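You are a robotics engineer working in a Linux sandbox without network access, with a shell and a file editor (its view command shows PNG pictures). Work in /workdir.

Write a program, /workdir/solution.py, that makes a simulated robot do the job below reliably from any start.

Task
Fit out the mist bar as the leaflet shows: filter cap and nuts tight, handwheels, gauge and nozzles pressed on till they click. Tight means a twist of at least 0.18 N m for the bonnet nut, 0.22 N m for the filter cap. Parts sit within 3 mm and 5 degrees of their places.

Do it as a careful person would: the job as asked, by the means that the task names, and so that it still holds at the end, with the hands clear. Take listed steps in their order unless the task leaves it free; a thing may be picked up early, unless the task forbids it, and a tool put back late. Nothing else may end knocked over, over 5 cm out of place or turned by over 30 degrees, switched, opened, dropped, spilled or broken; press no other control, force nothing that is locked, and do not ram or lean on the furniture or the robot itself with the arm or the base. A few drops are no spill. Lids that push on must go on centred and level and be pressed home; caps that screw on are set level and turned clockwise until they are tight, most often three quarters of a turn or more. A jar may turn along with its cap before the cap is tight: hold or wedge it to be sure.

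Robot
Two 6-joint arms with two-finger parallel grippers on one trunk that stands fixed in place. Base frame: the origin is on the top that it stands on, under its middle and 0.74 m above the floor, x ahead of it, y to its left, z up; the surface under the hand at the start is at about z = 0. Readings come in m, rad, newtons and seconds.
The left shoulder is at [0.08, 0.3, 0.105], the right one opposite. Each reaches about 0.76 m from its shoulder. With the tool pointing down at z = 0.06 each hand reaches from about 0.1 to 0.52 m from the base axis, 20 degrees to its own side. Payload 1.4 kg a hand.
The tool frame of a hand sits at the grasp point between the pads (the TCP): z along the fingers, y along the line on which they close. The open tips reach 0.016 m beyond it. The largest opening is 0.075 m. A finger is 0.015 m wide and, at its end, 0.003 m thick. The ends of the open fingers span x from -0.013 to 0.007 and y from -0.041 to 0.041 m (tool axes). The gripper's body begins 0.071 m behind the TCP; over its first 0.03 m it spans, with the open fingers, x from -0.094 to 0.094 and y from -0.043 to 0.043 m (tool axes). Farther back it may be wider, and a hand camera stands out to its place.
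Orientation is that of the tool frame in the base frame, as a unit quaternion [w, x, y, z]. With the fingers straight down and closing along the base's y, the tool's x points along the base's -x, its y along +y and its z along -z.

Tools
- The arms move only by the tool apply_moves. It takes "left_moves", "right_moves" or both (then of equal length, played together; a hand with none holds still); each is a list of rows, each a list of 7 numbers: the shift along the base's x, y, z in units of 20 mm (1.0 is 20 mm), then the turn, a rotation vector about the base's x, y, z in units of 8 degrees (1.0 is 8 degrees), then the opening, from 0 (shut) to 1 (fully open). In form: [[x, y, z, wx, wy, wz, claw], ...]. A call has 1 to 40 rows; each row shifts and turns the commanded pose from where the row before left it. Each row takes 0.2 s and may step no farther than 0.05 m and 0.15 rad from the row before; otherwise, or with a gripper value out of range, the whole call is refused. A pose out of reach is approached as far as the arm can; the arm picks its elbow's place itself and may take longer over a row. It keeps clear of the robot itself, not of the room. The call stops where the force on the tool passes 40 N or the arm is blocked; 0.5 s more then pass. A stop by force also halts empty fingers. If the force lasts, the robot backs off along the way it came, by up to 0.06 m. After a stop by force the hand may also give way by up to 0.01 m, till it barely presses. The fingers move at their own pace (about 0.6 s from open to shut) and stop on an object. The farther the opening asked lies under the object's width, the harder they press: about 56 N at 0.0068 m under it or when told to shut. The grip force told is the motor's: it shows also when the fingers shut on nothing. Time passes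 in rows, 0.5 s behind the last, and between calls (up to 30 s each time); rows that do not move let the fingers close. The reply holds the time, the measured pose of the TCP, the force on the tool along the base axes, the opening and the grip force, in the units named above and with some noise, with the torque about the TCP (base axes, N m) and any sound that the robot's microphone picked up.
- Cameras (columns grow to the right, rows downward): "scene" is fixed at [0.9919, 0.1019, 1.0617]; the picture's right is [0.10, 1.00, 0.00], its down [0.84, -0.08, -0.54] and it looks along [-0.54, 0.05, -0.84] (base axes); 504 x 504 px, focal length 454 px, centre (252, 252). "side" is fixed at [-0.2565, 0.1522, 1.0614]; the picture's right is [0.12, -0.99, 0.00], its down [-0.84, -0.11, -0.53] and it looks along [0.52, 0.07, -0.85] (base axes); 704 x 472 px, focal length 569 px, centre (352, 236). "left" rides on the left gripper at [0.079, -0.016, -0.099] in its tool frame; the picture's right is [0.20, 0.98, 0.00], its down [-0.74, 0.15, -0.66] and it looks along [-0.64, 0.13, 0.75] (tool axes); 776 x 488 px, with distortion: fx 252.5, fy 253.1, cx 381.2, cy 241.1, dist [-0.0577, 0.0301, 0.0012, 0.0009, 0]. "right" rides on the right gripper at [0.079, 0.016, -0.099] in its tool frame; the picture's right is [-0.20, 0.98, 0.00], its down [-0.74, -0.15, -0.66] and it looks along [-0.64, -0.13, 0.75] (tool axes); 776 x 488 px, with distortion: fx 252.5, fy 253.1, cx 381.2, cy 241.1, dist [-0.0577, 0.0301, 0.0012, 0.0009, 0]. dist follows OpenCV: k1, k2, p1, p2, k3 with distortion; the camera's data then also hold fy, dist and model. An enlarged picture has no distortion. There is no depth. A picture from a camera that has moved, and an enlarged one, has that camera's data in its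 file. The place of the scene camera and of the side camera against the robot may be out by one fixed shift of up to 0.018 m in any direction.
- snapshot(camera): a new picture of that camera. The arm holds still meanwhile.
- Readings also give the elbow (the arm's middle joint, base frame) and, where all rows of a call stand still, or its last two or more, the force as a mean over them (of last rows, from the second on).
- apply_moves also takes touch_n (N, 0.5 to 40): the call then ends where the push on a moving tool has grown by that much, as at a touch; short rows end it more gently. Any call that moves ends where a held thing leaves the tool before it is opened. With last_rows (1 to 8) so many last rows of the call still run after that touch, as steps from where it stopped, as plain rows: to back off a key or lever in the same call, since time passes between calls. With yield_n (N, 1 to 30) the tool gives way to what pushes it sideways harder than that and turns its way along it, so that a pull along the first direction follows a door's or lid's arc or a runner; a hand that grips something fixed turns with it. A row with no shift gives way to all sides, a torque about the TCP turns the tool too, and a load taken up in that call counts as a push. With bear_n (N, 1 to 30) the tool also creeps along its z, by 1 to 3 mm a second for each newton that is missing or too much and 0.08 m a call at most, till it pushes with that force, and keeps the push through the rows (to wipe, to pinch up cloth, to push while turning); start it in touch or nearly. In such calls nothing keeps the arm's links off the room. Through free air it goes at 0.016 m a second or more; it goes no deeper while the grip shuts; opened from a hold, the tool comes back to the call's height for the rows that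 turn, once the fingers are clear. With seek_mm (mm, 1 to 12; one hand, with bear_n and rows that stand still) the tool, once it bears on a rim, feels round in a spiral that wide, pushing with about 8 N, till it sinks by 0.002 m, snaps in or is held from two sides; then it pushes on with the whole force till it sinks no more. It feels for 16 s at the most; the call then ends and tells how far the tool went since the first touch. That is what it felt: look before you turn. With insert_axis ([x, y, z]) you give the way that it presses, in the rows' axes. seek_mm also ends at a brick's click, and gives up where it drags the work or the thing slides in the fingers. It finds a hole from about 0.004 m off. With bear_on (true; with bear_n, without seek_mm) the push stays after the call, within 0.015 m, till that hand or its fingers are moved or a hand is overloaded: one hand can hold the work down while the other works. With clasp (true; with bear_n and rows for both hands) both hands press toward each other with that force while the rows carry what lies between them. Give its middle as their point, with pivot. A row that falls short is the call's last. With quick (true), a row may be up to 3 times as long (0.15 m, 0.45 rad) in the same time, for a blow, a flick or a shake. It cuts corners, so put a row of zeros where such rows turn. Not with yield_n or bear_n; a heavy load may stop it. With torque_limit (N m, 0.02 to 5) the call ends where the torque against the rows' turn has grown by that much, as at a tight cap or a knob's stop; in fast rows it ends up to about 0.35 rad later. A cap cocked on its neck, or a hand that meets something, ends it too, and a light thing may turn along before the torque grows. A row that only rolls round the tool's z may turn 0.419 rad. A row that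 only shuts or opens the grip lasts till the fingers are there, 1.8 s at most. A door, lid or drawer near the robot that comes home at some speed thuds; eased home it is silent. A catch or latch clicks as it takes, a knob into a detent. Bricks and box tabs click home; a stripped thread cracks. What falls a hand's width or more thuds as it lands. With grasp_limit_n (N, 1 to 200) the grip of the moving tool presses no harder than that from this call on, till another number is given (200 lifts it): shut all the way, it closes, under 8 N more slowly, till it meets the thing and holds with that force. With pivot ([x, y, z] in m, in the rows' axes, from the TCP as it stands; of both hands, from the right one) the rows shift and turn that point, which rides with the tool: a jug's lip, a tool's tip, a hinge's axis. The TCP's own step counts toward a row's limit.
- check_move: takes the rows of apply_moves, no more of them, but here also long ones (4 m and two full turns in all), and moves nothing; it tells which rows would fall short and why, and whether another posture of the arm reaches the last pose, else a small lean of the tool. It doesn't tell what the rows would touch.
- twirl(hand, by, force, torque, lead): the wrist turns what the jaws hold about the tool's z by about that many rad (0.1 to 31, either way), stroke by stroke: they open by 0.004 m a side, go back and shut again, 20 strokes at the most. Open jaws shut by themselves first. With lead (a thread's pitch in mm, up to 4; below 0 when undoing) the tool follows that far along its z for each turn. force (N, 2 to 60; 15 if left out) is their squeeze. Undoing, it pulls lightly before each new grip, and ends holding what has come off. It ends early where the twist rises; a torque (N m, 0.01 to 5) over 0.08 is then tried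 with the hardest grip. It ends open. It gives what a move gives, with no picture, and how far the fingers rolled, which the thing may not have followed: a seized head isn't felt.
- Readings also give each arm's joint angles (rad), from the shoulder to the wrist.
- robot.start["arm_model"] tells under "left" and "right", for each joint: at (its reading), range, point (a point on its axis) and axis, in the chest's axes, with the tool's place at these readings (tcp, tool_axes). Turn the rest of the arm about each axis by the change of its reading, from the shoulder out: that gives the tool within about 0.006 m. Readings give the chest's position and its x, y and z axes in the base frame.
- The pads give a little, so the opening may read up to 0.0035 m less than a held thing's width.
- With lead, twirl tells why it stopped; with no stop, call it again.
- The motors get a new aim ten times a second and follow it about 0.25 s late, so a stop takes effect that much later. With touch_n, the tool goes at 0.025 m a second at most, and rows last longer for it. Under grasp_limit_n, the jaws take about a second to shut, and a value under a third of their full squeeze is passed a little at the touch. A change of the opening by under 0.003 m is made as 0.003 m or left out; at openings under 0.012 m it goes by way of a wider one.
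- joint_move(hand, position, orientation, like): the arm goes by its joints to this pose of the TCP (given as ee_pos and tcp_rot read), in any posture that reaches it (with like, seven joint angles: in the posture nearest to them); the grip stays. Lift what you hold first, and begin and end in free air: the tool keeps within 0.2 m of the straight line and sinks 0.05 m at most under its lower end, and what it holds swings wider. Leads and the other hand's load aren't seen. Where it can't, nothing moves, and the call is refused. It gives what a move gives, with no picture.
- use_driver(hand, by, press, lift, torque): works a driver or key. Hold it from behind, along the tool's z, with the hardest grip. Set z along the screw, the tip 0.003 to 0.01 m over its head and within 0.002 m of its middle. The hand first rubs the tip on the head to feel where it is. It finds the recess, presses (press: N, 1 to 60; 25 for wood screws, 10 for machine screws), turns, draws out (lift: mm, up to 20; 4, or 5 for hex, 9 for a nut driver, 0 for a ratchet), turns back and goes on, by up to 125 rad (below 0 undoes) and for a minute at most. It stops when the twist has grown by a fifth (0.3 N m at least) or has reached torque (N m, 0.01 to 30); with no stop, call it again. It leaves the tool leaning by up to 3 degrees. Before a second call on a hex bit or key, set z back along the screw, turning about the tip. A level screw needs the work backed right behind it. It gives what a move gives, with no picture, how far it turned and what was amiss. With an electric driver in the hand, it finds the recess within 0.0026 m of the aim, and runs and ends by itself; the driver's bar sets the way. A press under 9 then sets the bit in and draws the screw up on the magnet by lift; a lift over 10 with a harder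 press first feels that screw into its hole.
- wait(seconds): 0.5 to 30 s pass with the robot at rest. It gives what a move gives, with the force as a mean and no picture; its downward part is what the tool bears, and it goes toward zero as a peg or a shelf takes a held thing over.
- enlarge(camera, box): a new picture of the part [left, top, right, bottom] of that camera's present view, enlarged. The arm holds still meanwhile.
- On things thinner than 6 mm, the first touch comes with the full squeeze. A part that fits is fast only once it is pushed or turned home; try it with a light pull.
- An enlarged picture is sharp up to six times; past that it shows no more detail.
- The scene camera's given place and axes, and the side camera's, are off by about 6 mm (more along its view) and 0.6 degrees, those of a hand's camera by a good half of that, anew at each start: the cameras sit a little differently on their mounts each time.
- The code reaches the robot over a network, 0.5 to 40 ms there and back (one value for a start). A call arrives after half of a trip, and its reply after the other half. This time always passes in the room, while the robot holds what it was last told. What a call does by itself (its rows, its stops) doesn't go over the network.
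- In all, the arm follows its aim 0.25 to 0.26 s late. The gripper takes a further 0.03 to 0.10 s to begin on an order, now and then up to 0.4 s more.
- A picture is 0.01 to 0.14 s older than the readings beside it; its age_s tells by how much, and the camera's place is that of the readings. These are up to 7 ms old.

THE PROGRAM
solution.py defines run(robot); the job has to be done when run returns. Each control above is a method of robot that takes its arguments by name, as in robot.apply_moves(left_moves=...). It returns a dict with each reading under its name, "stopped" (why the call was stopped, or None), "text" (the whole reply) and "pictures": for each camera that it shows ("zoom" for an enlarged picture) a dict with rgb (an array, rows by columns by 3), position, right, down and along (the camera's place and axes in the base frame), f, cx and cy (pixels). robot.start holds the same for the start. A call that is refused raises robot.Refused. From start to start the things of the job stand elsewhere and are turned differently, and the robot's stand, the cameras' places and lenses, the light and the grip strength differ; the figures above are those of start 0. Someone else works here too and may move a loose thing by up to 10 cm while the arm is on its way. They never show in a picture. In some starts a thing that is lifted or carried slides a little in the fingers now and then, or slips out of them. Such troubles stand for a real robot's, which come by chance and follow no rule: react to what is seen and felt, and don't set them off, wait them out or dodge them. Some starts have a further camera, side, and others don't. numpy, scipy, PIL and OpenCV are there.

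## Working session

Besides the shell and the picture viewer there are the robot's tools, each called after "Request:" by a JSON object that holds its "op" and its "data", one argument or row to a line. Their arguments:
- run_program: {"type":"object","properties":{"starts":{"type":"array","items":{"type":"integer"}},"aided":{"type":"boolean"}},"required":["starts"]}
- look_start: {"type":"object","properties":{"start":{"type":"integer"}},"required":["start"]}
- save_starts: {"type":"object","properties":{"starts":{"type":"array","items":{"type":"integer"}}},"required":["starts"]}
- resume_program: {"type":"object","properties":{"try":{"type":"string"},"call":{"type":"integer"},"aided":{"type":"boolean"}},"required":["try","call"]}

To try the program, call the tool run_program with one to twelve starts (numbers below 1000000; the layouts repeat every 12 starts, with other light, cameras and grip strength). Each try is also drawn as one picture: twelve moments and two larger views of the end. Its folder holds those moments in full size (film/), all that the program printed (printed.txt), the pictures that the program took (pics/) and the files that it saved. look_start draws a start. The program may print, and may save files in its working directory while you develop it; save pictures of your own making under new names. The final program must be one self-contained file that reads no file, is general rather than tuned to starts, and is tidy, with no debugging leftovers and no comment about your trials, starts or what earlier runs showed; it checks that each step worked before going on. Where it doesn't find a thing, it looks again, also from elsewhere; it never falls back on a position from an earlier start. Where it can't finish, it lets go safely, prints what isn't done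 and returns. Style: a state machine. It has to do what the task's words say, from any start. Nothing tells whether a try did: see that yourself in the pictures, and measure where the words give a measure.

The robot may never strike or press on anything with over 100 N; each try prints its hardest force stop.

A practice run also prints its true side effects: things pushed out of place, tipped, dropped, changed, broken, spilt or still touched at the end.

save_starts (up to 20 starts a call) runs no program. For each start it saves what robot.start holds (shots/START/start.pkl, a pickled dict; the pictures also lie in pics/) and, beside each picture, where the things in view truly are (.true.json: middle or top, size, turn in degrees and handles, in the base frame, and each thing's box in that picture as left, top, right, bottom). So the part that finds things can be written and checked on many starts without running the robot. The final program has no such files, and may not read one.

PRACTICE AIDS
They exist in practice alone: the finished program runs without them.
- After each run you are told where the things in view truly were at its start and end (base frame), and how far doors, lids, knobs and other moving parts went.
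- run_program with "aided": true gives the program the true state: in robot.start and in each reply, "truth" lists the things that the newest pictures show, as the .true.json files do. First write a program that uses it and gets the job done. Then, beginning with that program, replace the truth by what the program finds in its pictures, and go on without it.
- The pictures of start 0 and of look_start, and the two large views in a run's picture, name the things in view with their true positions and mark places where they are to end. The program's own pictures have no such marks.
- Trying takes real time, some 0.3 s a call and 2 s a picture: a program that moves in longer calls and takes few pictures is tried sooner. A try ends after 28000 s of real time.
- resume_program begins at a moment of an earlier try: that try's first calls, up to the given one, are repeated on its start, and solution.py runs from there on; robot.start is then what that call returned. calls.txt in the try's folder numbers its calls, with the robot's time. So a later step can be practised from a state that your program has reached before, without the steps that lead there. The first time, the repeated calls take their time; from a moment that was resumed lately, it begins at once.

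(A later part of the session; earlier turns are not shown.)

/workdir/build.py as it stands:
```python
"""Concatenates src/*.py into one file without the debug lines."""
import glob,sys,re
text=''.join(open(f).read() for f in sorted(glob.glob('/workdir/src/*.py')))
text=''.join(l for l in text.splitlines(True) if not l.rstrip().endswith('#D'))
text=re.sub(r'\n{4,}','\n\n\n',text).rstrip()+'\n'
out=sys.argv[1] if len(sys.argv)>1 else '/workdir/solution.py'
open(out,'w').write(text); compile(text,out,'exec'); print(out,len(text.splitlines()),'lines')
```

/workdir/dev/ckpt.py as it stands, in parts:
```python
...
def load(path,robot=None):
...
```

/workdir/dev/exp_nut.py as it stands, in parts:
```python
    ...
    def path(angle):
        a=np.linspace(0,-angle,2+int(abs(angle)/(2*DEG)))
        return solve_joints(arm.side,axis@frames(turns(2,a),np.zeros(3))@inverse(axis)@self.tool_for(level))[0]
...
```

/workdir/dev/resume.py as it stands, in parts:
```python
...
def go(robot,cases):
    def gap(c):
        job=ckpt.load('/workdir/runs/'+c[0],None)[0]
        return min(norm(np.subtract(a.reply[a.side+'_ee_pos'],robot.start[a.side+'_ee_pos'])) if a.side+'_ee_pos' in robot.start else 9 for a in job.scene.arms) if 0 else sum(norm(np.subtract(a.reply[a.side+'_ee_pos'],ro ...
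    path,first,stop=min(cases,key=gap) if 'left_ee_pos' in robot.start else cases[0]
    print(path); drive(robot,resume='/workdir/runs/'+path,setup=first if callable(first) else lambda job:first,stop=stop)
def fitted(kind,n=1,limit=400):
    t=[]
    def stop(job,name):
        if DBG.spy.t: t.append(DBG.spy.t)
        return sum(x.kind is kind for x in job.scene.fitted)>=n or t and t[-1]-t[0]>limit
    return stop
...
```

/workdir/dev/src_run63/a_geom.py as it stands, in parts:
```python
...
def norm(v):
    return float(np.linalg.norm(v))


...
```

```bash
cd /workdir; grep -a -E "MOVE|MISSED|LOST|BAULK|SET ASIDE|LEAVE|LOOSEN|NOT THERE|GIVE UP|REFUSED|CRASH|NO WAY|cut short|no move|INSPECT|FITTED| gap |put down" runs/064_start100/log.txt | cut -c1-200; cat > solution.py <<'EOF'
import sys; sys.path.insert(0,'/workdir/dev')
from resume import *
def fix(first):
    def setup(job):
        for t in job.scene.loose+[job.move.thing]: t.fallen=False
        return first
    return setup
def run(robot):
    go(robot,[('063_start107/c1061_lost.pkl',fix(None),fitted(WHEEL,4,700))])
EOF
```

```text
979 t0 LOST 0
987 t1959 MOVE gauge [467.8 210.1 29.8] left tilt -97.5 h [0. 0. 31.5] skew 0 cost 7.13 table [231.9 113.6 4. ]
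1002 t1981 gap 40.6 width 41.6 force 55 [0. 0.1 0. -0. -0.1 0.3]
1010 t1997 put down [-2.2 1. 1.2]
1014 t2002 MOVE gauge [208.9 110. 15.3] right tilt 22.5 h [0. 0. 31.5] skew 0 cost 0.719 seat [-67. 0. 40.5]
1033 t2034 gap 40.9 width 41.6 force 55.3 [0. 0. 0.1 0.3 -0. -0.1]
1057 t2071 INSPECT gauge felt True seen True [0.4 -0.5 1.5] [0.2 0.3] 
1057 t2071 FITTED gauge
```

Request:
{"op": "resume_program", "data": {
  "try": "063_start107",
  "call": 1061,
  "aided": true
}}

```text
start 107: the program ran to its end; ended at 2313 s after 93 calls; force stops 0; side effects: none; picture: runs/065_start107/film.png
truly, at the start (base frame, m): valve cartridge middle [0.347, -0.313, 0.029], turned 34.0 degrees; valve cartridge middle [0.522, -0.421, 0.029], turned 149.0 degrees; valve cartridge middle [0.802, -0.44, 0.029], turned -35.0 degrees; valve cartridge middle [0.682, -0.376, 0.029], turned 36.0 degrees; filter screen middle [0.234, 0.168, 0.031], turned -73.0 degrees; sealing ring middle [0.186, 0.042, 0.031], turned -46.0 degrees; bonnet nut middle [0.294, -0.46, 0.008], turned 163.0 degrees; red handwheel middle [0.182, -0.299, 0.008], turned -64.0 degrees; blue mist nozzle middle [0.543, -0.333, 0.009], turned -66.0 degrees; bonnet nut middle [0.314, -0.543, 0.008], turned 20.0 degrees; red handwheel middle [0.207, -0.211, 0.008], turned 20.0 degrees; orange mist nozzle middle [0.66, -0.264, 0.009], turned -159.0 degrees; bonnet nut middle [0.297, -0.354, 0.008], turned -164.0 degrees; red handwheel middle [-0.068, -0.072, 0.008], turned -148.0 degrees; orange mist nozzle middle [0.442, -0.403, 0.009], turned -78.0 degrees; bonnet nut middle [0.463, -0.161, 0.008], turned 66.0 degrees
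truly, at the end (base frame, m): valve cartridge middle [0.46, -0.318, 0.069], turned -16.0 degrees; valve cartridge middle [0.41, -0.269, 0.069], turned 158.0 degrees; valve cartridge middle [0.311, -0.17, 0.07], turned -116.0 degrees; valve cartridge middle [0.361, -0.219, 0.069], turned 64.0 degrees; sealing ring middle [0.215, -0.074, 0.069], turned -99.0 degrees; bonnet nut middle [0.361, -0.219, 0.065], turned -23.0 degrees; red handwheel middle [0.361, -0.219, 0.096], turned -14.0 degrees; blue mist nozzle middle [0.543, -0.333, 0.009], turned -66.0 degrees; bonnet nut middle [0.46, -0.318, 0.065], turned 23.0 degrees; red handwheel middle [0.46, -0.318, 0.096], turned -180.0 degrees; orange mist nozzle middle [0.66, -0.264, 0.009], turned -159.0 degrees; bonnet nut middle [0.41, -0.269, 0.065], turned 170.0 degrees; red handwheel middle [0.41, -0.269, 0.096], turned 123.0 degrees; orange mist nozzle middle [0.442, -0.403, 0.009], turned -78.0 degrees; bonnet nut middle [0.311, -0.17, 0.065], turned 50.0 degrees; red handwheel middle [0.311, -0.17, 0.096], turned 12.0 degrees
063_start107/c1061_lost.pkl
```

```bash
cd /workdir; grep -a -E "MOVE|MISSED|LOST|BAULK|SET ASIDE|LEAVE|LOOSEN|NOT THERE|GIVE UP|REFUSED|CRASH|NO WAY|cut short|no move|INSPECT|FITTED|put down" runs/065_start107/log.txt | cut -c1-180
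python build.py; rm -rf dev/src_run66; cp -r src dev/src_run66; cp solution.py dev/built_run66.py; python -m pyflakes solution.py 2>&1 | head; grep -n -E "note\(|shot\(|truth|#D|VERBOSE" solution.py; awk 'length>150' solution.py | wc -l; sed -n 1,30p solution.py
```

```text
1061 t0 LOST 0
1069 t2160 MOVE handwheel [314.6 -69.4 18.8] right tilt 0 h [0. 0. 12.7] skew 0 cost 1.49 seat [0. 0. 88.8]
1074 t2175 MOVE handwheel [313.5 -68.3 18.8] left tilt -128 h [0. 0. 2.] skew 0 cost 18.2 table [246.4 191.9 19. ]
1096 t2229 put down [-3. -1. -0.6]
1100 t2234 MOVE handwheel [260.9 184. 19. ] right tilt -45 h [0. 0. 9.1] skew 0 cost 11 seat [0. 0. 88.8]
1124 t2281 BAULK
1127 t2283 BAULK
1130 t2285 BAULK
1134 t2288 BAULK
1154 t2313 INSPECT handwheel felt True seen True [-0.2 0.5 -0.2] [-0.1 0.6] 
1154 t2313 FITTED handwheel
/workdir/solution.py 2886 lines
python3.13: No module named pyflakes
5
"""Fits out the mist bar in the leaflet's order: screen, ring, filter cap, cartridges, bonnet nuts, handwheels, gauge, nozzles.

The hands' cameras find the bar and the parts by fitting their shapes to the pictures, and correct the arms' readings on
the way. The state machine `Job`, at the end of the file, then picks each part, brings it over its seat, lays, screws or
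presses it home, and checks every step by sight, feel or sound.
"""
import collections
import contextlib
import copy
import functools
import itertools
import math

import cv2
import numpy as np
from scipy.spatial import ConvexHull
from scipy.spatial.transform import Rotation

MM = 1e-3
DEG = math.pi / 180
UP = np.array([0.0, 0.0, 1.0])


# ---------------------------------------------------------------- geometry

def rot_x(a):
    c, s = math.cos(a), math.sin(a)
    return np.array([[1, 0, 0], [0, c, -s], [0, s, c]])
```

Request:
{"op": "run_program", "data": {
  "starts": [108,109,110,111,112,113,114,115,116,117,118,119],
  "aided": false
}}

```text
start 108: the program ran to its end; ended at 2851 s after 1526 calls; force stops 0; side effects: none; picture: runs/066_start108/film.png
truly, at the start (base frame, m): valve cartridge middle [0.51, 0.036, 0.029], turned -9.0 degrees; valve cartridge middle [0.272, 0.087, 0.029], turned 44.0 degrees; valve cartridge middle [0.351, -0.147, 0.029], turned -65.0 degrees; valve cartridge middle [0.368, -0.069, 0.029], turned 32.0 degrees; filter screen middle [0.367, 0.513, 0.031], turned -134.0 degrees; sealing ring middle [0.75, 0.312, 0.031], turned -146.0 degrees; bonnet nut middle [0.292, 0.164, 0.008], turned -31.0 degrees; red handwheel middle [0.285, 0.283, 0.008], turned 165.0 degrees; blue mist nozzle middle [0.189, 0.042, 0.009], turned 128.0 degrees; bonnet nut middle [0.221, 0.127, 0.008], turned 142.0 degrees; red handwheel middle [0.522, 0.398, 0.008], turned 20.0 degrees; orange mist nozzle middle [0.415, -0.02, 0.009], turned -139.0 degrees; bonnet nut middle [0.155, -0.032, 0.008], turned -79.0 degrees; red handwheel middle [0.428, 0.277, 0.008], turned 141.0 degrees; orange mist nozzle middle [0.22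, -0.012, 0.009], turned -20.0 degrees; bonnet nut middle [0.136, 0.209, 0.008], turned 161.0 degrees
truly, at the end (base frame, m): valve cartridge middle [0.318, 0.035, 0.069], turned 72.0 degrees; valve cartridge middle [0.467, 0.184, 0.069], turned 94.0 degrees; valve cartridge middle [0.368, 0.085, 0.069], turned 25.0 degrees; valve cartridge middle [0.417, 0.134, 0.069], turned 53.0 degrees; filter screen middle [0.563, 0.28, 0.071], turned -92.0 degrees; sealing ring middle [0.562, 0.279, 0.069], turned -174.0 degrees; bonnet nut middle [0.467, 0.184, 0.065], turned 3.0 degrees; red handwheel middle [0.368, 0.085, 0.096], turned 95.0 degrees; blue mist nozzle middle [0.514, 0.137, 0.075], turned 55.0 degrees; bonnet nut middle [0.417, 0.134, 0.065], turned 107.0 degrees; red handwheel middle [0.417, 0.134, 0.096], turned 71.0 degrees; orange mist nozzle middle [0.414, 0.038, 0.076], turned -20.0 degrees; bonnet nut middle [0.368, 0.085, 0.065], turned -118.0 degrees; red handwheel middle [0.467, 0.184, 0.096], turned -149.0 degrees; orange mist nozzle middle [0.464, 0.087, 0.075], turned 92.0 degrees; bonnet nut middle [0.318, 0.035, 0.065], turned 175.0 degrees
All parts are fitted.

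start 109: the program ran to its end; ended at 2184 s after 1161 calls; force stops 0; side effects: none; picture: runs/066_start109/film.png
truly, at the start (base frame, m): valve cartridge middle [0.2, -0.006, 0.029], turned -45.0 degrees; valve cartridge middle [0.048, 0.174, 0.029], turned 9.0 degrees; valve cartridge middle [0.561, -0.036, 0.029], turned 59.0 degrees; valve cartridge middle [0.462, 0.116, 0.029], turned 135.0 degrees; filter screen middle [0.453, 0.348, 0.031], turned -111.0 degrees; sealing ring middle [0.364, 0.656, 0.031], turned -108.0 degrees; bonnet nut middle [0.107, 0.502, 0.008], turned -53.0 degrees; red handwheel middle [0.152, 0.436, 0.008], turned -156.0 degrees; blue mist nozzle middle [0.432, 0.266, 0.009], turned 8.0 degrees; bonnet nut middle [0.154, 0.345, 0.008], turned 50.0 degrees; red handwheel middle [0.433, 0.192, 0.008], turned 68.0 degrees; orange mist nozzle middle [0.349, -0.174, 0.009], turned -1.0 degrees; bonnet nut middle [0.19, 0.06, 0.008], turned -3.0 degrees; red handwheel middle [0.143, 0.269, 0.008], turned 159.0 degrees; orange mist nozzle middle [0.485, -0.005, 0.009], turned -147.0 degrees; bonnet nut middle [0.219, 0.204, 0.008], turned -130.0 degrees
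truly, at the end (base frame, m): valve cartridge middle [0.3, 0.149, 0.069], turned 124.0 degrees; valve cartridge middle [0.048, 0.174, 0.029], turned 9.0 degrees; valve cartridge middle [0.3, 0.36, 0.069], turned 125.0 degrees; valve cartridge middle [0.3, 0.219, 0.069], turned -147.0 degrees; filter screen middle [0.301, 0.495, 0.071], turned -110.0 degrees; sealing ring middle [0.299, 0.495, 0.069], turned -81.0 degrees; bonnet nut middle [0.3, 0.22, 0.065], turned 167.0 degrees; red handwheel middle [0.3, 0.36, 0.096], turned -55.0 degrees; blue mist nozzle middle [0.366, 0.36, 0.075], turned 169.0 degrees; bonnet nut middle [0.154, 0.345, 0.008], turned 50.0 degrees; red handwheel middle [0.3, 0.149, 0.096], turned -152.0 degrees; orange mist nozzle middle [0.367, 0.22, 0.075], turned 142.0 degrees; bonnet nut middle [0.3, 0.36, 0.065], turned 127.0 degrees; red handwheel middle [0.143, 0.269, 0.008], turned 159.0 degrees; orange mist nozzle middle [0.366, 0.29, 0.075], turned -27.0 degrees; bonnet nut middle [0.3, 0.15, 0.065], turned 54.0 degrees
Not done: cartridge, bonnet nut, handwheel

start 110: the program ran to its end; ended at 2741 s after 1477 calls; force stops 0; side effects: none; picture: runs/066_start110/film.png
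truly, at the start (base frame, m): valve cartridge middle [0.284, 0.063, 0.029], turned -126.0 degrees; valve cartridge middle [0.319, 0.256, 0.029], turned 96.0 degrees; valve cartridge middle [0.162, 0.28, 0.029], turned -30.0 degrees; valve cartridge middle [0.335, -0.136, 0.029], turned 169.0 degrees; filter screen middle [0.408, 0.315, 0.031], turned 56.0 degrees; sealing ring middle [0.799, 0.322, 0.031], turned -110.0 degrees; bonnet nut middle [0.478, 0.099, 0.008], turned 24.0 degrees; red handwheel middle [0.223, 0.31, 0.008], turned -119.0 degrees; blue mist nozzle middle [0.208, 0.2, 0.009], turned -161.0 degrees; bonnet nut middle [0.339, 0.377, 0.008], turned 104.0 degrees; red handwheel middle [0.526, 0.422, 0.008], turned 2.0 degrees; orange mist nozzle middle [0.138, 0.074, 0.009], turned -78.0 degrees; bonnet nut middle [0.133, 0.228, 0.008], turned -44.0 degrees; red handwheel middle [0.441, 0.507, 0.008], turned -172.0 degrees; orange mist nozzle middle [0.236, 0.094, 0.009], turned 88.0 degrees; bonnet nut middle [0.316, -0.247, 0.008], turned 138.0 degrees
truly, at the end (base frame, m): valve cartridge middle [0.417, 0.205, 0.069], turned 73.0 degrees; valve cartridge middle [0.467, 0.255, 0.069], turned 145.0 degrees; valve cartridge middle [0.367, 0.155, 0.07], turned -11.0 degrees; valve cartridge middle [0.318, 0.106, 0.069], turned 52.0 degrees; filter screen middle [0.563, 0.35, 0.071], turned 75.0 degrees; sealing ring middle [0.562, 0.35, 0.069], turned -173.0 degrees; bonnet nut middle [0.417, 0.205, 0.065], turned 170.0 degrees; red handwheel middle [0.417, 0.205, 0.096], turned -80.0 degrees; blue mist nozzle middle [0.365, 0.06, 0.075], turned -48.0 degrees; bonnet nut middle [0.467, 0.255, 0.065], turned 48.0 degrees; red handwheel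 middle [0.367, 0.155, 0.096], turned -28.0 degrees; orange mist nozzle middle [0.464, 0.159, 0.075], turned -169.0 degrees; bonnet nut middle [0.368, 0.156, 0.065], turned 0.0 degrees; red handwheel middle [0.467, 0.255, 0.096], turned 128.0 degrees; orange mist nozzle middle [0.415, 0.11, 0.075], turned -32.0 degrees; bonnet nut middle [0.318, 0.106, 0.065], turned 138.0 degrees
All parts are fitted.

start 111: the program ran to its end; ended at 2465 s after 1281 calls; force stops 0; side effects: none; picture: runs/066_start111/film.png
truly, at the start (base frame, m): valve cartridge middle [0.494, -0.529, 0.029], turned 173.0 degrees; valve cartridge middle [0.34, -0.651, 0.029], turned 0.0 degrees; valve cartridge middle [0.314, -0.561, 0.029], turned -149.0 degrees; valve cartridge middle [0.25, -0.559, 0.029], turned -121.0 degrees; filter screen middle [0.571, -0.01, 0.031], turned 50.0 degrees; sealing ring middle [0.433, -0.03, 0.031], turned -88.0 degrees; bonnet nut middle [0.348, -0.049, 0.008], turned -43.0 degrees; red handwheel middle [0.11, -0.456, 0.008], turned 112.0 degrees; blue mist nozzle middle [0.278, -0.413, 0.014], turned -180.0 degrees; bonnet nut middle [0.122, -0.169, 0.008], turned -6.0 degrees; red handwheel middle [0.148, -0.039, 0.008], turned -177.0 degrees; orange mist nozzle middle [0.467, -0.401, 0.009], turned 25.0 degrees; bonnet nut middle [0.274, -0.634, 0.008], turned 93.0 degrees; red handwheel middle [0.242, -0.271, 0.008], turned 74.0 degrees; orange mist nozzle middle [0.133, -0.583, 0.009], turned -20.0 degrees; bonnet nut middle [0.566, -0.681, 0.008], turned -5.0 degrees
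truly, at the end (base frame, m): valve cartridge middle [0.35, -0.29, 0.069], turned 93.0 degrees; valve cartridge middle [0.35, -0.36, 0.069], turned 160.0 degrees; valve cartridge middle [0.35, -0.43, 0.069], turned -19.0 degrees; valve cartridge middle [0.35, -0.5, 0.069], turned 8.0 degrees; filter screen middle [0.35, -0.154, 0.071], turned -20.0 degrees; sealing ring middle [0.35, -0.156, 0.069], turned -110.0 degrees; bonnet nut middle [0.35, -0.5, 0.065], turned 28.0 degrees; red handwheel middle [0.35, -0.29, 0.096], turned 132.0 degrees; blue mist nozzle middle [0.416, -0.501, 0.075], turned 85.0 degrees; bonnet nut middle [0.35, -0.36, 0.065], turned -53.0 degrees; red handwheel middle [0.35, -0.5, 0.096], turned 164.0 degrees; orange mist nozzle middle [0.416, -0.36, 0.075], turned -122.0 degrees; bonnet nut middle [0.35, -0.43, 0.065], turned 137.0 degrees; red handwheel middle [0.35, -0.36, 0.096], turned 35.0 degrees; orange mist nozzle middle [0.417, -0.43, 0.076], turned -149.0 degrees; bonnet nut middle [0.35, -0.29, 0.065], turned 84.0 degrees
All parts are fitted.

start 112: the program ran to its end; ended at 2517 s after 1319 calls; force stops 0; side effects: none; picture: runs/066_start112/film.png
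truly, at the start (base frame, m): valve cartridge middle [0.202, -0.336, 0.029], turned 117.0 degrees; valve cartridge middle [0.501, -0.397, 0.029], turned -178.0 degrees; valve cartridge middle [0.535, -0.657, 0.029], turned 101.0 degrees; valve cartridge middle [0.301, -0.402, 0.029], turned 169.0 degrees; filter screen middle [0.413, 0.181, 0.031], turned 62.0 degrees; sealing ring middle [0.489, 0.089, 0.031], turned -86.0 degrees; bonnet nut middle [0.143, -0.137, 0.008], turned 55.0 degrees; red handwheel middle [0.393, 0.063, 0.008], turned -86.0 degrees; blue mist nozzle middle [0.506, -0.546, 0.009], turned -3.0 degrees; bonnet nut middle [0.494, -0.301, 0.008], turned 102.0 degrees; red handwheel middle [0.252, -0.146, 0.008], turned -125.0 degrees; orange mist nozzle middle [0.546, -0.707, 0.009], turned 1.0 degrees; bonnet nut middle [0.126, -0.425, 0.008], turned -139.0 degrees; red handwheel middle [0.135, 0.032, 0.008], turned 37.0 degrees; orange mist nozzle middle [0.546, -0.538, 0.009], turned 85.0 degrees; bonnet nut middle [0.266, -0.531, 0.008], turned -1.0 degrees
truly, at the end (base frame, m): valve cartridge middle [0.35, -0.19, 0.069], turned -74.0 degrees; valve cartridge middle [0.35, -0.4, 0.069], turned -139.0 degrees; valve cartridge middle [0.35, -0.33, 0.069], turned 180.0 degrees; valve cartridge middle [0.35, -0.26, 0.069], turned 167.0 degrees; filter screen middle [0.351, -0.055, 0.071], turned 89.0 degrees; sealing ring middle [0.35, -0.055, 0.069], turned -128.0 degrees; bonnet nut middle [0.35, -0.4, 0.065], turned 61.0 degrees; red handwheel middle [0.35, -0.26, 0.096], turned 44.0 degrees; blue mist nozzle middle [0.416, -0.19, 0.075], turned 29.0 degrees; bonnet nut middle [0.35, -0.33, 0.065], turned -111.0 degrees; red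 handwheel middle [0.35, -0.33, 0.096], turned 14.0 degrees; orange mist nozzle middle [0.416, -0.26, 0.076], turned 132.0 degrees; bonnet nut middle [0.35, -0.26, 0.065], turned -34.0 degrees; red handwheel middle [0.35, -0.19, 0.096], turned -93.0 degrees; orange mist nozzle middle [0.416, -0.33, 0.075], turned 149.0 degrees; bonnet nut middle [0.35, -0.19, 0.065], turned -178.0 degrees
All parts are fitted.

start 113: the program ran to its end; ended at 2802 s after 1472 calls; force stops 0; side effects: none; picture: runs/066_start113/film.png
truly, at the start (base frame, m): valve cartridge middle [0.827, -0.26, 0.029], turned -66.0 degrees; valve cartridge middle [0.784, -0.233, 0.029], turned -40.0 degrees; valve cartridge middle [0.622, -0.259, 0.029], turned 180.0 degrees; valve cartridge middle [0.58, -0.438, 0.029], turned -50.0 degrees; filter screen middle [0.364, 0.257, 0.031], turned 72.0 degrees; sealing ring middle [0.175, 0.059, 0.031], turned -45.0 degrees; bonnet nut middle [0.31, -0.515, 0.008], turned 113.0 degrees; red handwheel middle [0.204, -0.199, 0.008], turned 28.0 degrees; blue mist nozzle middle [0.397, -0.565, 0.009], turned -48.0 degrees; bonnet nut middle [0.364, -0.368, 0.008], turned 94.0 degrees; red handwheel middle [0.341, -0.277, 0.008], turned -55.0 degrees; orange mist nozzle middle [0.75, -0.285, 0.009], turned -4.0 degrees; bonnet nut middle [0.405, -0.311, 0.008], turned 47.0 degrees; red handwheel middle [0.261, -0.239, 0.008], turned -106.0 degrees; orange mist nozzle middle [0.652, -0.519, 0.009], turned 55.0 degrees; bonnet nut middle [0.42, -0.471, 0.008], turned 13.0 degrees
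truly, at the end (base frame, m): valve cartridge middle [0.382, -0.17, 0.069], turned -157.0 degrees; valve cartridge middle [0.431, -0.219, 0.069], turned 9.0 degrees; valve cartridge middle [0.481, -0.269, 0.069], turned 103.0 degrees; valve cartridge middle [0.53, -0.318, 0.069], turned -11.0 degrees; filter screen middle [0.286, -0.074, 0.071], turned -50.0 degrees; sealing ring middle [0.287, -0.074, 0.069], turned -31.0 degrees; bonnet nut middle [0.53, -0.318, 0.065], turned 166.0 degrees; red handwheel middle [0.382, -0.17, 0.096], turned -112.0 degrees; blue mist nozzle middle [0.577, -0.272, 0.076], turned -160.0 degrees; bonnet nut middle [0.431, -0.219, 0.065], turned -123.0 degrees; red handwheel middle [0.53, -0.318, 0.096], turned -84.0 degrees; orange mist nozzle middle [0.835, -0.292, 0.009], turned -89.0 degrees; bonnet nut middle [0.382, -0.17, 0.065], turned -109.0 degrees; red handwheel middle [0.481, -0.269, 0.096], turned -34.0 degrees; orange mist nozzle middle [0.527, -0.222, 0.075], turned 18.0 degrees; bonnet nut middle [0.481, -0.269, 0.065], turned 159.0 degrees
Not done: orange nozzle

start 114: the program ran to its end; ended at 2535 s after 1325 calls; force stops 0; side effects: none; picture: runs/066_start114/film.png
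truly, at the start (base frame, m): valve cartridge middle [0.599, -0.626, 0.029], turned -43.0 degrees; valve cartridge middle [0.284, -0.382, 0.029], turned -150.0 degrees; valve cartridge middle [0.33, -0.638, 0.029], turned 156.0 degrees; valve cartridge middle [0.484, -0.582, 0.029], turned -95.0 degrees; filter screen middle [0.513, -0.147, 0.031], turned -178.0 degrees; sealing ring middle [0.459, 0.061, 0.031], turned -103.0 degrees; bonnet nut middle [0.256, -0.275, 0.008], turned 88.0 degrees; red handwheel middle [0.143, -0.08, 0.008], turned -80.0 degrees; blue mist nozzle middle [0.139, -0.43, 0.009], turned -106.0 degrees; bonnet nut middle [0.204, -0.087, 0.008], turned -101.0 degrees; red handwheel middle [0.261, -0.189, 0.008], turned 118.0 degrees; orange mist nozzle middle [0.577, -0.509, 0.009], turned 42.0 degrees; bonnet nut middle [0.257, -0.462, 0.008], turned 171.0 degrees; red handwheel middle [0.184, -0.204, 0.008], turned -121.0 degrees; orange mist nozzle middle [0.463, -0.364, 0.009], turned -81.0 degrees; bonnet nut middle [0.214, -0.549, 0.008], turned -21.0 degrees
truly, at the end (base frame, m): valve cartridge middle [0.35, -0.33, 0.07], turned 45.0 degrees; valve cartridge middle [0.35, -0.19, 0.069], turned -20.0 degrees; valve cartridge middle [0.35, -0.4, 0.069], turned 25.0 degrees; valve cartridge middle [0.35, -0.26, 0.069], turned -106.0 degrees; filter screen middle [0.35, -0.056, 0.071], turned 128.0 degrees; sealing ring middle [0.35, -0.054, 0.069], turned -7.0 degrees; bonnet nut middle [0.35, -0.4, 0.065], turned 27.0 degrees; red handwheel middle [0.35, -0.26, 0.096], turned 20.0 degrees; blue mist nozzle middle [0.416, -0.19, 0.075], turned -80.0 degrees; bonnet nut middle [0.35, -0.19, 0.065], turned -159.0 degrees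; red handwheel middle [0.35, -0.19, 0.096], turned 138.0 degrees; orange mist nozzle middle [0.416, -0.26, 0.075], turned 101.0 degrees; bonnet nut middle [0.35, -0.26, 0.065], turned -60.0 degrees; red handwheel middle [0.35, -0.33, 0.096], turned -61.0 degrees; orange mist nozzle middle [0.416, -0.329, 0.075], turned -128.0 degrees; bonnet nut middle [0.35, -0.33, 0.065], turned 72.0 degrees
All parts are fitted.

start 115: the program ran to its end; ended at 2542 s after 1328 calls; force stops 0; side effects: none; picture: runs/066_start115/film.png
truly, at the start (base frame, m): valve cartridge middle [0.101, -0.128, 0.029], turned -15.0 degrees; valve cartridge middle [0.154, 0.329, 0.029], turned 69.0 degrees; valve cartridge middle [0.193, -0.214, 0.029], turned -123.0 degrees; filter screen middle [0.618, 0.424, 0.031], turned -125.0 degrees; sealing ring middle [0.759, 0.355, 0.031], turned -121.0 degrees; bonnet nut middle [0.29, 0.309, 0.008], turned -180.0 degrees; red handwheel middle [0.377, 0.292, 0.008], turned -45.0 degrees; blue mist nozzle middle [0.262, 0.088, 0.009], turned -128.0 degrees; bonnet nut middle [0.367, 0.387, 0.008], turned 121.0 degrees; red handwheel middle [0.485, 0.459, 0.008], turned -150.0 degrees; orange mist nozzle middle [0.386, -0.136, 0.009], turned 38.0 degrees; bonnet nut middle [0.163, 0.17, 0.008], turned 61.0 degrees; red handwheel middle [0.418, 0.344, 0.008], turned -175.0 degrees; orange mist nozzle middle [0.327, -0.131, 0.009], turned -177.0 degrees; bonnet nut middle [0.165, 0.253, 0.008], turned 30.0 degrees; red handwheel middle [0.512, 0.548, 0.008], turned 48.0 degrees
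truly, at the end (base frame, m): valve cartridge middle [0.466, 0.254, 0.069], turned -7.0 degrees; valve cartridge middle [0.417, 0.206, 0.069], turned -103.0 degrees; valve cartridge middle [0.318, 0.106, 0.069], turned -173.0 degrees; filter screen middle [0.563, 0.35, 0.071], turned -128.0 degrees; sealing ring middle [0.562, 0.35, 0.069], turned -52.0 degrees; bonnet nut middle [0.467, 0.255, 0.065], turned -165.0 degrees; red handwheel middle [0.367, 0.156, 0.096], turned -34.0 degrees; blue mist nozzle middle [0.513, 0.208, 0.075], turned -142.0 degrees; bonnet nut middle [0.318, 0.106, 0.065], turned 55.0 degrees; red handwheel middle [0.466, 0.254, 0.096], turned -89.0 degrees; orange mist nozzle middle [0.415, 0.109, 0.075], turned 33.0 degrees; bonnet nut middle [0.417, 0.205, 0.065], turned 63.0 degrees; red handwheel middle [0.417, 0.206, 0.096], turned 54.0 degrees; orange mist nozzle middle [0.464, 0.159, 0.075], turned 179.0 degrees; bonnet nut middle [0.368, 0.156, 0.065], turned 64.0 degrees; red handwheel middle [0.318, 0.106, 0.096], turned 9.0 degrees
All parts are fitted.

start 116: the program ran to its end; ended at 5887 s after 3290 calls; force stops 0; side effects: none; picture: runs/066_start116/film.png
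truly, at the start (base frame, m): valve cartridge middle [0.222, -0.463, 0.029], turned 147.0 degrees; valve cartridge middle [0.096, -0.535, 0.029], turned 169.0 degrees; valve cartridge middle [0.26, -0.598, 0.029], turned -17.0 degrees; valve cartridge middle [0.444, -0.808, 0.029], turned 102.0 degrees; filter screen middle [0.472, -0.162, 0.031], turned 75.0 degrees; sealing ring middle [0.424, -0.023, 0.031], turned -98.0 degrees; bonnet nut middle [0.273, -0.335, 0.008], turned -163.0 degrees; red handwheel middle [0.15, 0.012, 0.008], turned 20.0 degrees; blue mist nozzle middle [0.478, -0.469, 0.009], turned -60.0 degrees; bonnet nut middle [0.177, -0.358, 0.008], turned -7.0 degrees; red handwheel middle [0.487, -0.244, 0.008], turned 141.0 degrees; orange mist nozzle middle [0.495, -0.737, 0.009], turned -95.0 degrees; bonnet nut middle [0.568, -0.614, 0.008], turned -163.0 degrees; red handwheel middle [0.298, 0.086, 0.008], turned 86.0 degrees; orange mist nozzle middle [0.584, -0.718, 0.009], turned 173.0 degrees; bonnet nut middle [0.167, -0.58, 0.008], turned 122.0 degrees
truly, at the end (base frame, m): valve cartridge middle [0.349, -0.43, 0.069], turned -34.0 degrees; valve cartridge middle [0.35, -0.5, 0.07], turned 102.0 degrees; valve cartridge middle [0.35, -0.36, 0.069], turned -147.0 degrees; valve cartridge middle [0.35, -0.29, 0.069], turned -118.0 degrees; filter screen middle [0.35, -0.155, 0.071], turned 25.0 degrees; sealing ring middle [0.35, -0.154, 0.069], turned 89.0 degrees; bonnet nut middle [0.35, -0.36, 0.065], turned 164.0 degrees; red handwheel middle [0.349, -0.43, 0.096], turned -40.0 degrees; blue mist nozzle middle [0.417, -0.29, 0.075], turned -96.0 degrees; bonnet nut middle [0.35, -0.29, 0.065], turned 7.0 degrees; red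 handwheel middle [0.35, -0.29, 0.096], turned 71.0 degrees; orange mist nozzle middle [0.416, -0.43, 0.075], turned 51.0 degrees; bonnet nut middle [0.568, -0.614, 0.008], turned -163.0 degrees; red handwheel middle [0.35, -0.36, 0.096], turned 116.0 degrees; orange mist nozzle middle [0.416, -0.36, 0.075], turned -158.0 degrees; bonnet nut middle [0.35, -0.43, 0.065], turned 80.0 degrees
Not done: bonnet nut, handwheel

start 117: the program ran to its end; ended at 2499 s after 1302 calls; force stops 0; side effects: none; picture: runs/066_start117/film.png
truly, at the start (base frame, m): valve cartridge middle [0.384, -0.153, 0.029], turned -43.0 degrees; valve cartridge middle [0.394, 0.234, 0.029], turned 125.0 degrees; valve cartridge middle [0.082, 0.158, 0.029], turned -159.0 degrees; valve cartridge middle [0.365, -0.301, 0.029], turned 148.0 degrees; filter screen middle [0.558, 0.094, 0.031], turned 51.0 degrees; sealing ring middle [0.798, 0.234, 0.031], turned -120.0 degrees; bonnet nut middle [0.518, 0.035, 0.008], turned -80.0 degrees; red handwheel middle [0.476, 0.441, 0.008], turned -150.0 degrees; blue mist nozzle middle [0.408, -0.029, 0.009], turned -63.0 degrees; bonnet nut middle [0.417, 0.299, 0.008], turned 157.0 degrees; red handwheel middle [0.348, 0.345, 0.008], turned 79.0 degrees; orange mist nozzle middle [0.148, 0.053, 0.009], turned 142.0 degrees; bonnet nut middle [0.212, 0.102, 0.008], turned -9.0 degrees; red handwheel middle [0.324, 0.17, 0.008], turned -31.0 degrees; orange mist nozzle middle [0.231, 0.018, 0.04], turned 116.0 degrees; bonnet nut middle [0.314, 0.277, 0.008], turned 45.0 degrees
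truly, at the end (base frame, m): valve cartridge middle [0.368, 0.085, 0.069], turned 7.0 degrees; valve cartridge middle [0.467, 0.184, 0.069], turned -175.0 degrees; valve cartridge middle [0.417, 0.134, 0.069], turned -33.0 degrees; valve cartridge middle [0.318, 0.035, 0.069], turned 98.0 degrees; filter screen middle [0.562, 0.279, 0.071], turned 22.0 degrees; sealing ring middle [0.562, 0.28, 0.069], turned 48.0 degrees; bonnet nut middle [0.318, 0.035, 0.065], turned -84.0 degrees; red handwheel middle [0.467, 0.184, 0.096], turned 160.0 degrees; blue mist nozzle middle [0.365, -0.011, 0.075], turned -166.0 degrees; bonnet nut middle [0.467, 0.184, 0.065], turned -162.0 degrees; red handwheel middle [0.368, 0.085, 0.096], turned 178.0 degrees; orange mist nozzle middle [0.414, 0.038, 0.075], turned -168.0 degrees; bonnet nut middle [0.417, 0.134, 0.065], turned 65.0 degrees; red handwheel middle [0.417, 0.134, 0.096], turned 19.0 degrees; orange mist nozzle middle [0.464, 0.088, 0.075], turned 146.0 degrees; bonnet nut middle [0.368, 0.085, 0.065], turned 138.0 degrees
All parts are fitted.

start 118: the program ran to its end; ended at 2367 s after 1305 calls; force stops 0; side effects: none; picture: runs/066_start118/film.png
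truly, at the start (base frame, m): valve cartridge middle [0.7, -0.412, 0.029], turned 56.0 degrees; valve cartridge middle [0.752, -0.185, 0.029], turned -97.0 degrees; valve cartridge middle [0.652, -0.185, 0.029], turned 162.0 degrees; valve cartridge middle [0.526, -0.428, 0.029], turned 13.0 degrees; filter screen middle [0.226, -0.071, 0.031], turned 14.0 degrees; sealing ring middle [0.288, 0.163, 0.031], turned -32.0 degrees; bonnet nut middle [0.377, -0.192, 0.008], turned 129.0 degrees; red handwheel middle [0.222, -0.195, 0.008], turned -174.0 degrees; blue mist nozzle middle [0.575, -0.105, 0.009], turned -24.0 degrees; bonnet nut middle [0.441, -0.462, 0.008], turned 90.0 degrees; red handwheel middle [0.394, -0.349, 0.008], turned 123.0 degrees; orange mist nozzle middle [0.573, -0.479, 0.009], turned 163.0 degrees; bonnet nut middle [0.455, -0.314, 0.008], turned -30.0 degrees; red handwheel middle [0.151, -0.025, 0.008], turned -7.0 degrees; orange mist nozzle middle [0.578, -0.319, 0.009], turned -126.0 degrees; bonnet nut middle [0.285, -0.288, 0.008], turned -156.0 degrees
truly, at the end (base frame, m): valve cartridge middle [0.431, -0.149, 0.069], turned 26.0 degrees; valve cartridge middle [0.382, -0.099, 0.069], turned -127.0 degrees; valve cartridge middle [0.481, -0.198, 0.069], turned -178.0 degrees; valve cartridge middle [0.53, -0.248, 0.069], turned 13.0 degrees; filter screen middle [0.286, -0.002, 0.071], turned -85.0 degrees; sealing ring middle [0.287, -0.004, 0.069], turned -28.0 degrees; bonnet nut middle [0.382, -0.099, 0.065], turned 141.0 degrees; red handwheel middle [0.431, -0.149, 0.096], turned -134.0 degrees; blue mist nozzle middle [0.429, -0.053, 0.075], turned -177.0 degrees; bonnet nut middle [0.481, -0.198, 0.065], turned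 174.0 degrees; red handwheel middle [0.53, -0.248, 0.096], turned 43.0 degrees; orange mist nozzle middle [0.528, -0.151, 0.075], turned 178.0 degrees; bonnet nut middle [0.431, -0.148, 0.065], turned 25.0 degrees; red handwheel middle [0.382, -0.099, 0.096], turned 93.0 degrees; orange mist nozzle middle [0.478, -0.102, 0.075], turned 176.0 degrees; bonnet nut middle [0.53, -0.247, 0.065], turned -61.0 degrees
All parts are fitted.

start 119: the program ran to its end; ended at 2725 s after 1411 calls; force stops 0; side effects: none; picture: runs/066_start119/film.png
truly, at the start (base frame, m): valve cartridge middle [0.347, -0.313, 0.029], turned 34.0 degrees; valve cartridge middle [0.522, -0.421, 0.029], turned 149.0 degrees; valve cartridge middle [0.802, -0.44, 0.029], turned -35.0 degrees; valve cartridge middle [0.682, -0.376, 0.029], turned 36.0 degrees; filter screen middle [0.234, 0.168, 0.031], turned -73.0 degrees; sealing ring middle [0.186, 0.042, 0.031], turned -46.0 degrees; bonnet nut middle [0.294, -0.46, 0.008], turned 163.0 degrees; red handwheel middle [0.182, -0.299, 0.008], turned -64.0 degrees; blue mist nozzle middle [0.543, -0.333, 0.009], turned -66.0 degrees; bonnet nut middle [0.314, -0.543, 0.008], turned 20.0 degrees; red handwheel middle [0.207, -0.211, 0.008], turned 20.0 degrees; orange mist nozzle middle [0.66, -0.264, 0.009], turned -159.0 degrees; bonnet nut middle [0.297, -0.354, 0.008], turned -164.0 degrees; red handwheel middle [-0.068, -0.072, 0.008], turned -148.0 degrees; orange mist nozzle middle [0.442, -0.403, 0.009], turned -78.0 degrees; bonnet nut middle [0.463, -0.161, 0.008], turned 66.0 degrees
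truly, at the end (base frame, m): valve cartridge middle [0.46, -0.318, 0.069], turned -35.0 degrees; valve cartridge middle [0.41, -0.269, 0.069], turned 158.0 degrees; valve cartridge middle [0.311, -0.17, 0.069], turned 95.0 degrees; valve cartridge middle [0.361, -0.219, 0.069], turned 56.0 degrees; filter screen middle [0.216, -0.075, 0.071], turned -145.0 degrees; sealing ring middle [0.215, -0.074, 0.069], turned -79.0 degrees; bonnet nut middle [0.41, -0.269, 0.065], turned 163.0 degrees; red handwheel middle [0.361, -0.219, 0.096], turned 97.0 degrees; blue mist nozzle middle [0.358, -0.122, 0.075], turned -66.0 degrees; bonnet nut middle [0.361, -0.219, 0.065], turned -99.0 degrees; red handwheel middle [0.46, -0.318, 0.096], turned 161.0 degrees; orange mist nozzle middle [0.407, -0.172, 0.075], turned -124.0 degrees; bonnet nut middle [0.46, -0.318, 0.065], turned -83.0 degrees; red handwheel middle [0.41, -0.269, 0.096], turned 142.0 degrees; orange mist nozzle middle [0.457, -0.222, 0.075], turned 91.0 degrees; bonnet nut middle [0.311, -0.17, 0.065], turned 48.0 degrees
All parts are fitted.
```

```bash
cd /workdir
ls runs/066_start116 | head; head -5 runs/066_start116/calls.txt | cut -c1-250; cat dev/pc.py; for s in 109 113 116; do echo $s; awk '{print $2}' runs/066_start$s/calls.txt | sort | uniq -c | sort -rn | head -6 | tr '\n' ' '; echo; done
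```

```text
calls.txt
film
film.png
pics
printed.txt
solution.py
1 3.8 s apply_moves
2 7.5 s apply_moves
3 7.5 s enlarge
4 7.5 s enlarge
5 15.9 s apply_moves
"""pc.py RUN_start firstcall lastcall [cols width]: montage of the program's pictures by call number"""
import sys,glob,os,json
from PIL import Image,ImageDraw
d='/workdir/runs/'+sys.argv[1]; a,b=int(sys.argv[2]),int(sys.argv[3])
cols=int(sys.argv[4]) if len(sys.argv)>4 else 6; w=int(sys.argv[5]) if len(sys.argv)>5 else 250; h=w*488//776
calls=[l.split() for l in open(d+'/calls.txt') if l.split()[-1]=='enlarge']
fs=sorted(glob.glob(d+'/pics/*_zoom.png'),key=lambda f:int(os.path.basename(f).split('_')[0]))
print(len(calls),len(fs))
ps=[(int(c[0]),c[1],f) for c,f in zip(calls,fs) if a<=int(c[0])<=b]
m=Image.new('RGB',(cols*w,-(-len(ps)//cols)*h))
for i,(n,t,f) in enumerate(ps):
    im=Image.open(f).convert('RGB'); im.thumbnail((w,h)); m.paste(im,(i%cols*w,i//cols*h))
    j=json.load(open(f[:-3]+'json')); ImageDraw.Draw(m).text((i%cols*w+2,i//cols*h+2),f"{n} {os.path.basename(f)[:-9]} {t}s {[round(x,2) for x in j['position']]}",fill=(255,255,0))
m.save('/workdir/v/m.png'); print(len(ps),m.size)
109
      3 806.9       3 788.6       3 7.7       3 64.4       3 59.6       3 1859.5 
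113
      3 70.0       3 65.0       3 27.2       3 2693.4       3 15.1       2 984.6 
116
      3 7.5       3 58.7       3 53.9       3 25.7       3 20.3       2 932.0 
```

```bash
cd /workdir/dev; cat > near.py <<'EOF'
"""near.py RUN_start x y [r]: the calls of a built try whose picture looks at a place"""
import sys,glob,os,json,numpy as np
d='/workdir/runs/'+sys.argv[1]; p=np.array([float(sys.argv[2]),float(sys.argv[3]),0.01]); r=float(sys.argv[4]) if len(sys.argv)>4 else .25
calls=[l.split() for l in open(d+'/calls.txt') if l.split()[-1]=='enlarge']
fs=sorted(glob.glob(d+'/pics/*_zoom.json'),key=lambda f:int(os.path.basename(f).split('_')[0]))
print(len(calls),len(fs),'check_move at',[l.split()[0] for l in open(d+'/calls.txt') if 'check_move' in l][:80])
for c,f in zip(calls,fs):
    j=json.load(open(f)); v=p-j['position']; z=v@j['along']
    if z>0 and np.linalg.norm(v)<r:
        u=np.array([v@j['right'],v@j['down']])/z*j['f']+[j['cx'],j['cy']]
        if 0<u[0]<776 and 0<u[1]<488: print(c[0],end=f'({np.linalg.norm(v)*1e3:.0f}) ')
print()
EOF
python near.py 066_start116 .568 -.614; python near.py 066_start109 .048 .174 .3; python near.py 066_start113 .78 -.285; cat ../runs/066_start116/printed.txt
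```

```text
177 177 check_move at ['32', '35', '54', '57', '2737', '2740', '2749', '2833', '2837']

187 187 check_move at ['30', '54', '59', '74', '77', '928', '932', '944', '1010', '1113', '1127']
56(297) 1007(280) 1013(222) 
217 217 check_move at ['26', '50', '53', '64', '502', '522', '527', '545', '1095', '1098', '1107', '1135', '1138', '1147', '1396', '1407']
379(141) 451(187) 452(187) 461(128) 
Not done: bonnet nut, handwheel
```

```bash
cd /workdir/dev; grep enlarge ../runs/066_start116/calls.txt | awk '{printf "%s ",$1} END{print ""}'; python pc.py 066_start116 440 2300 8 220
```

```text
3 4 6 7 9 10 12 13 15 17 19 21 24 25 27 28 30 31 34 37 39 41 44 45 47 48 49 50 52 53 56 59 61 63 65 67 69 71 73 79 87 89 90 121 126 128 145 147 148 150 170 175 180 189 191 192 194 301 306 313 315 316 338 342 350 353 354 378 383 391 394 395 417 422 439 441 442 463 468 477 480 481 483 2503 2511 2519 2527 2535 2540 2549 2552 2553 2555 2636 2641 2649 2651 2652 2654 2734 2739 2748 2751 2752 2754 2830 2836 2846 2848 2849 2851 2873 2877 2879 2885 2887 2888 2890 2906 2910 2919 2921 2922 2924 2947 2951 2953 2973 2975 2976 2978 2980 2982 2984 3003 3007 3017 3020 3029 3033 3041 3043 3044 3062 3067 3069 3073 3075 3084 3087 3098 3102 3109 3111 3112 3114 3133 3137 3154 3156 3167 3171 3183 3186 3187 3189 3215 3220 3235 3237 3246 3250 3258 3261 3262 3264 3289 
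177 177
8 (1760, 138)
```

View /workdir/v/m.png

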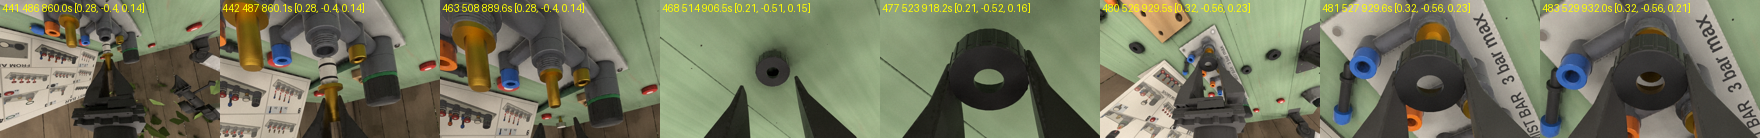

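```bash
cd /workdir/dev; sed -n '483,560p;2480,2503p' ../runs/066_start116/calls.txt | awk '{printf "%s:%s%s ",$1,$2,substr($4,1,1)} END{print ""}'; python pc.py 066_start116 2500 2545 3 500
```

```text
483:932.0e 484:933.2a 485:934.2a 486:935.1a 487:936.0a 488:936.9a 489:937.7a 490:941.0a 491:943.3a 492:944.6a 493:946.2a 494:947.3a 495:948.6a 496:950.9a 497:952.2a 498:954.5a 499:955.6a 500:956.9a 501:959.2a 502:960.5a 503:962.7a 504:963.8a 505:965.1a 506:967.4a 507:969.1a 508:971.3a 509:972.4a 510:973.5a 511:975.6a 512:977.0a 513:979.1a 514:980.2a 515:981.5a 516:983.8a 517:985.2a 518:987.3a 519:988.4a 520:989.7a 521:992.0a 522:993.4a 523:995.3a 524:996.4a 525:997.7a 526:1000.1a 527:1001.4a 528:1003.5a 529:1004.6a 530:1005.9a 531:1008.3a 532:1009.6a 533:1011.7a 534:1012.8a 535:1014.1a 536:1016.5a 537:1017.8a 538:1019.7a 539:1020.8a 540:1022.2a 541:1024.5a 542:1025.8a 543:1027.7a 544:1028.8a 545:1030.2a 546:1032.5a 547:1033.8a 548:1035.7a 549:1036.9a 550:1038.2a 551:1040.5a 552:1041.8a 553:1043.8a 554:1044.9a 555:1046.2a 556:1048.5a 557:1049.8a 558:1051.8a 559:1052.9a 560:1054.0a 2480:4403.5a 2481:4404.6a 2482:4405.9a 2483:4408.4a 2484:4409.7a 2485:4412.5a 2486:4413.6a 2487:4414.9a 2488:4417.4a 2489:4418.8a 2490:4421.5a 2491:4422.6a 2492:4423.9a 2493:4426.4a 2494:4427.8a 2495:4430.5a 2496:4431.6a 2497:4432.9a 2498:4435.4a 2499:4436.8a 2500:4437.7a 2501:4439.0a 2502:4442.1a 2503:4442.1e 
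177 177
6 (1500, 628)
```

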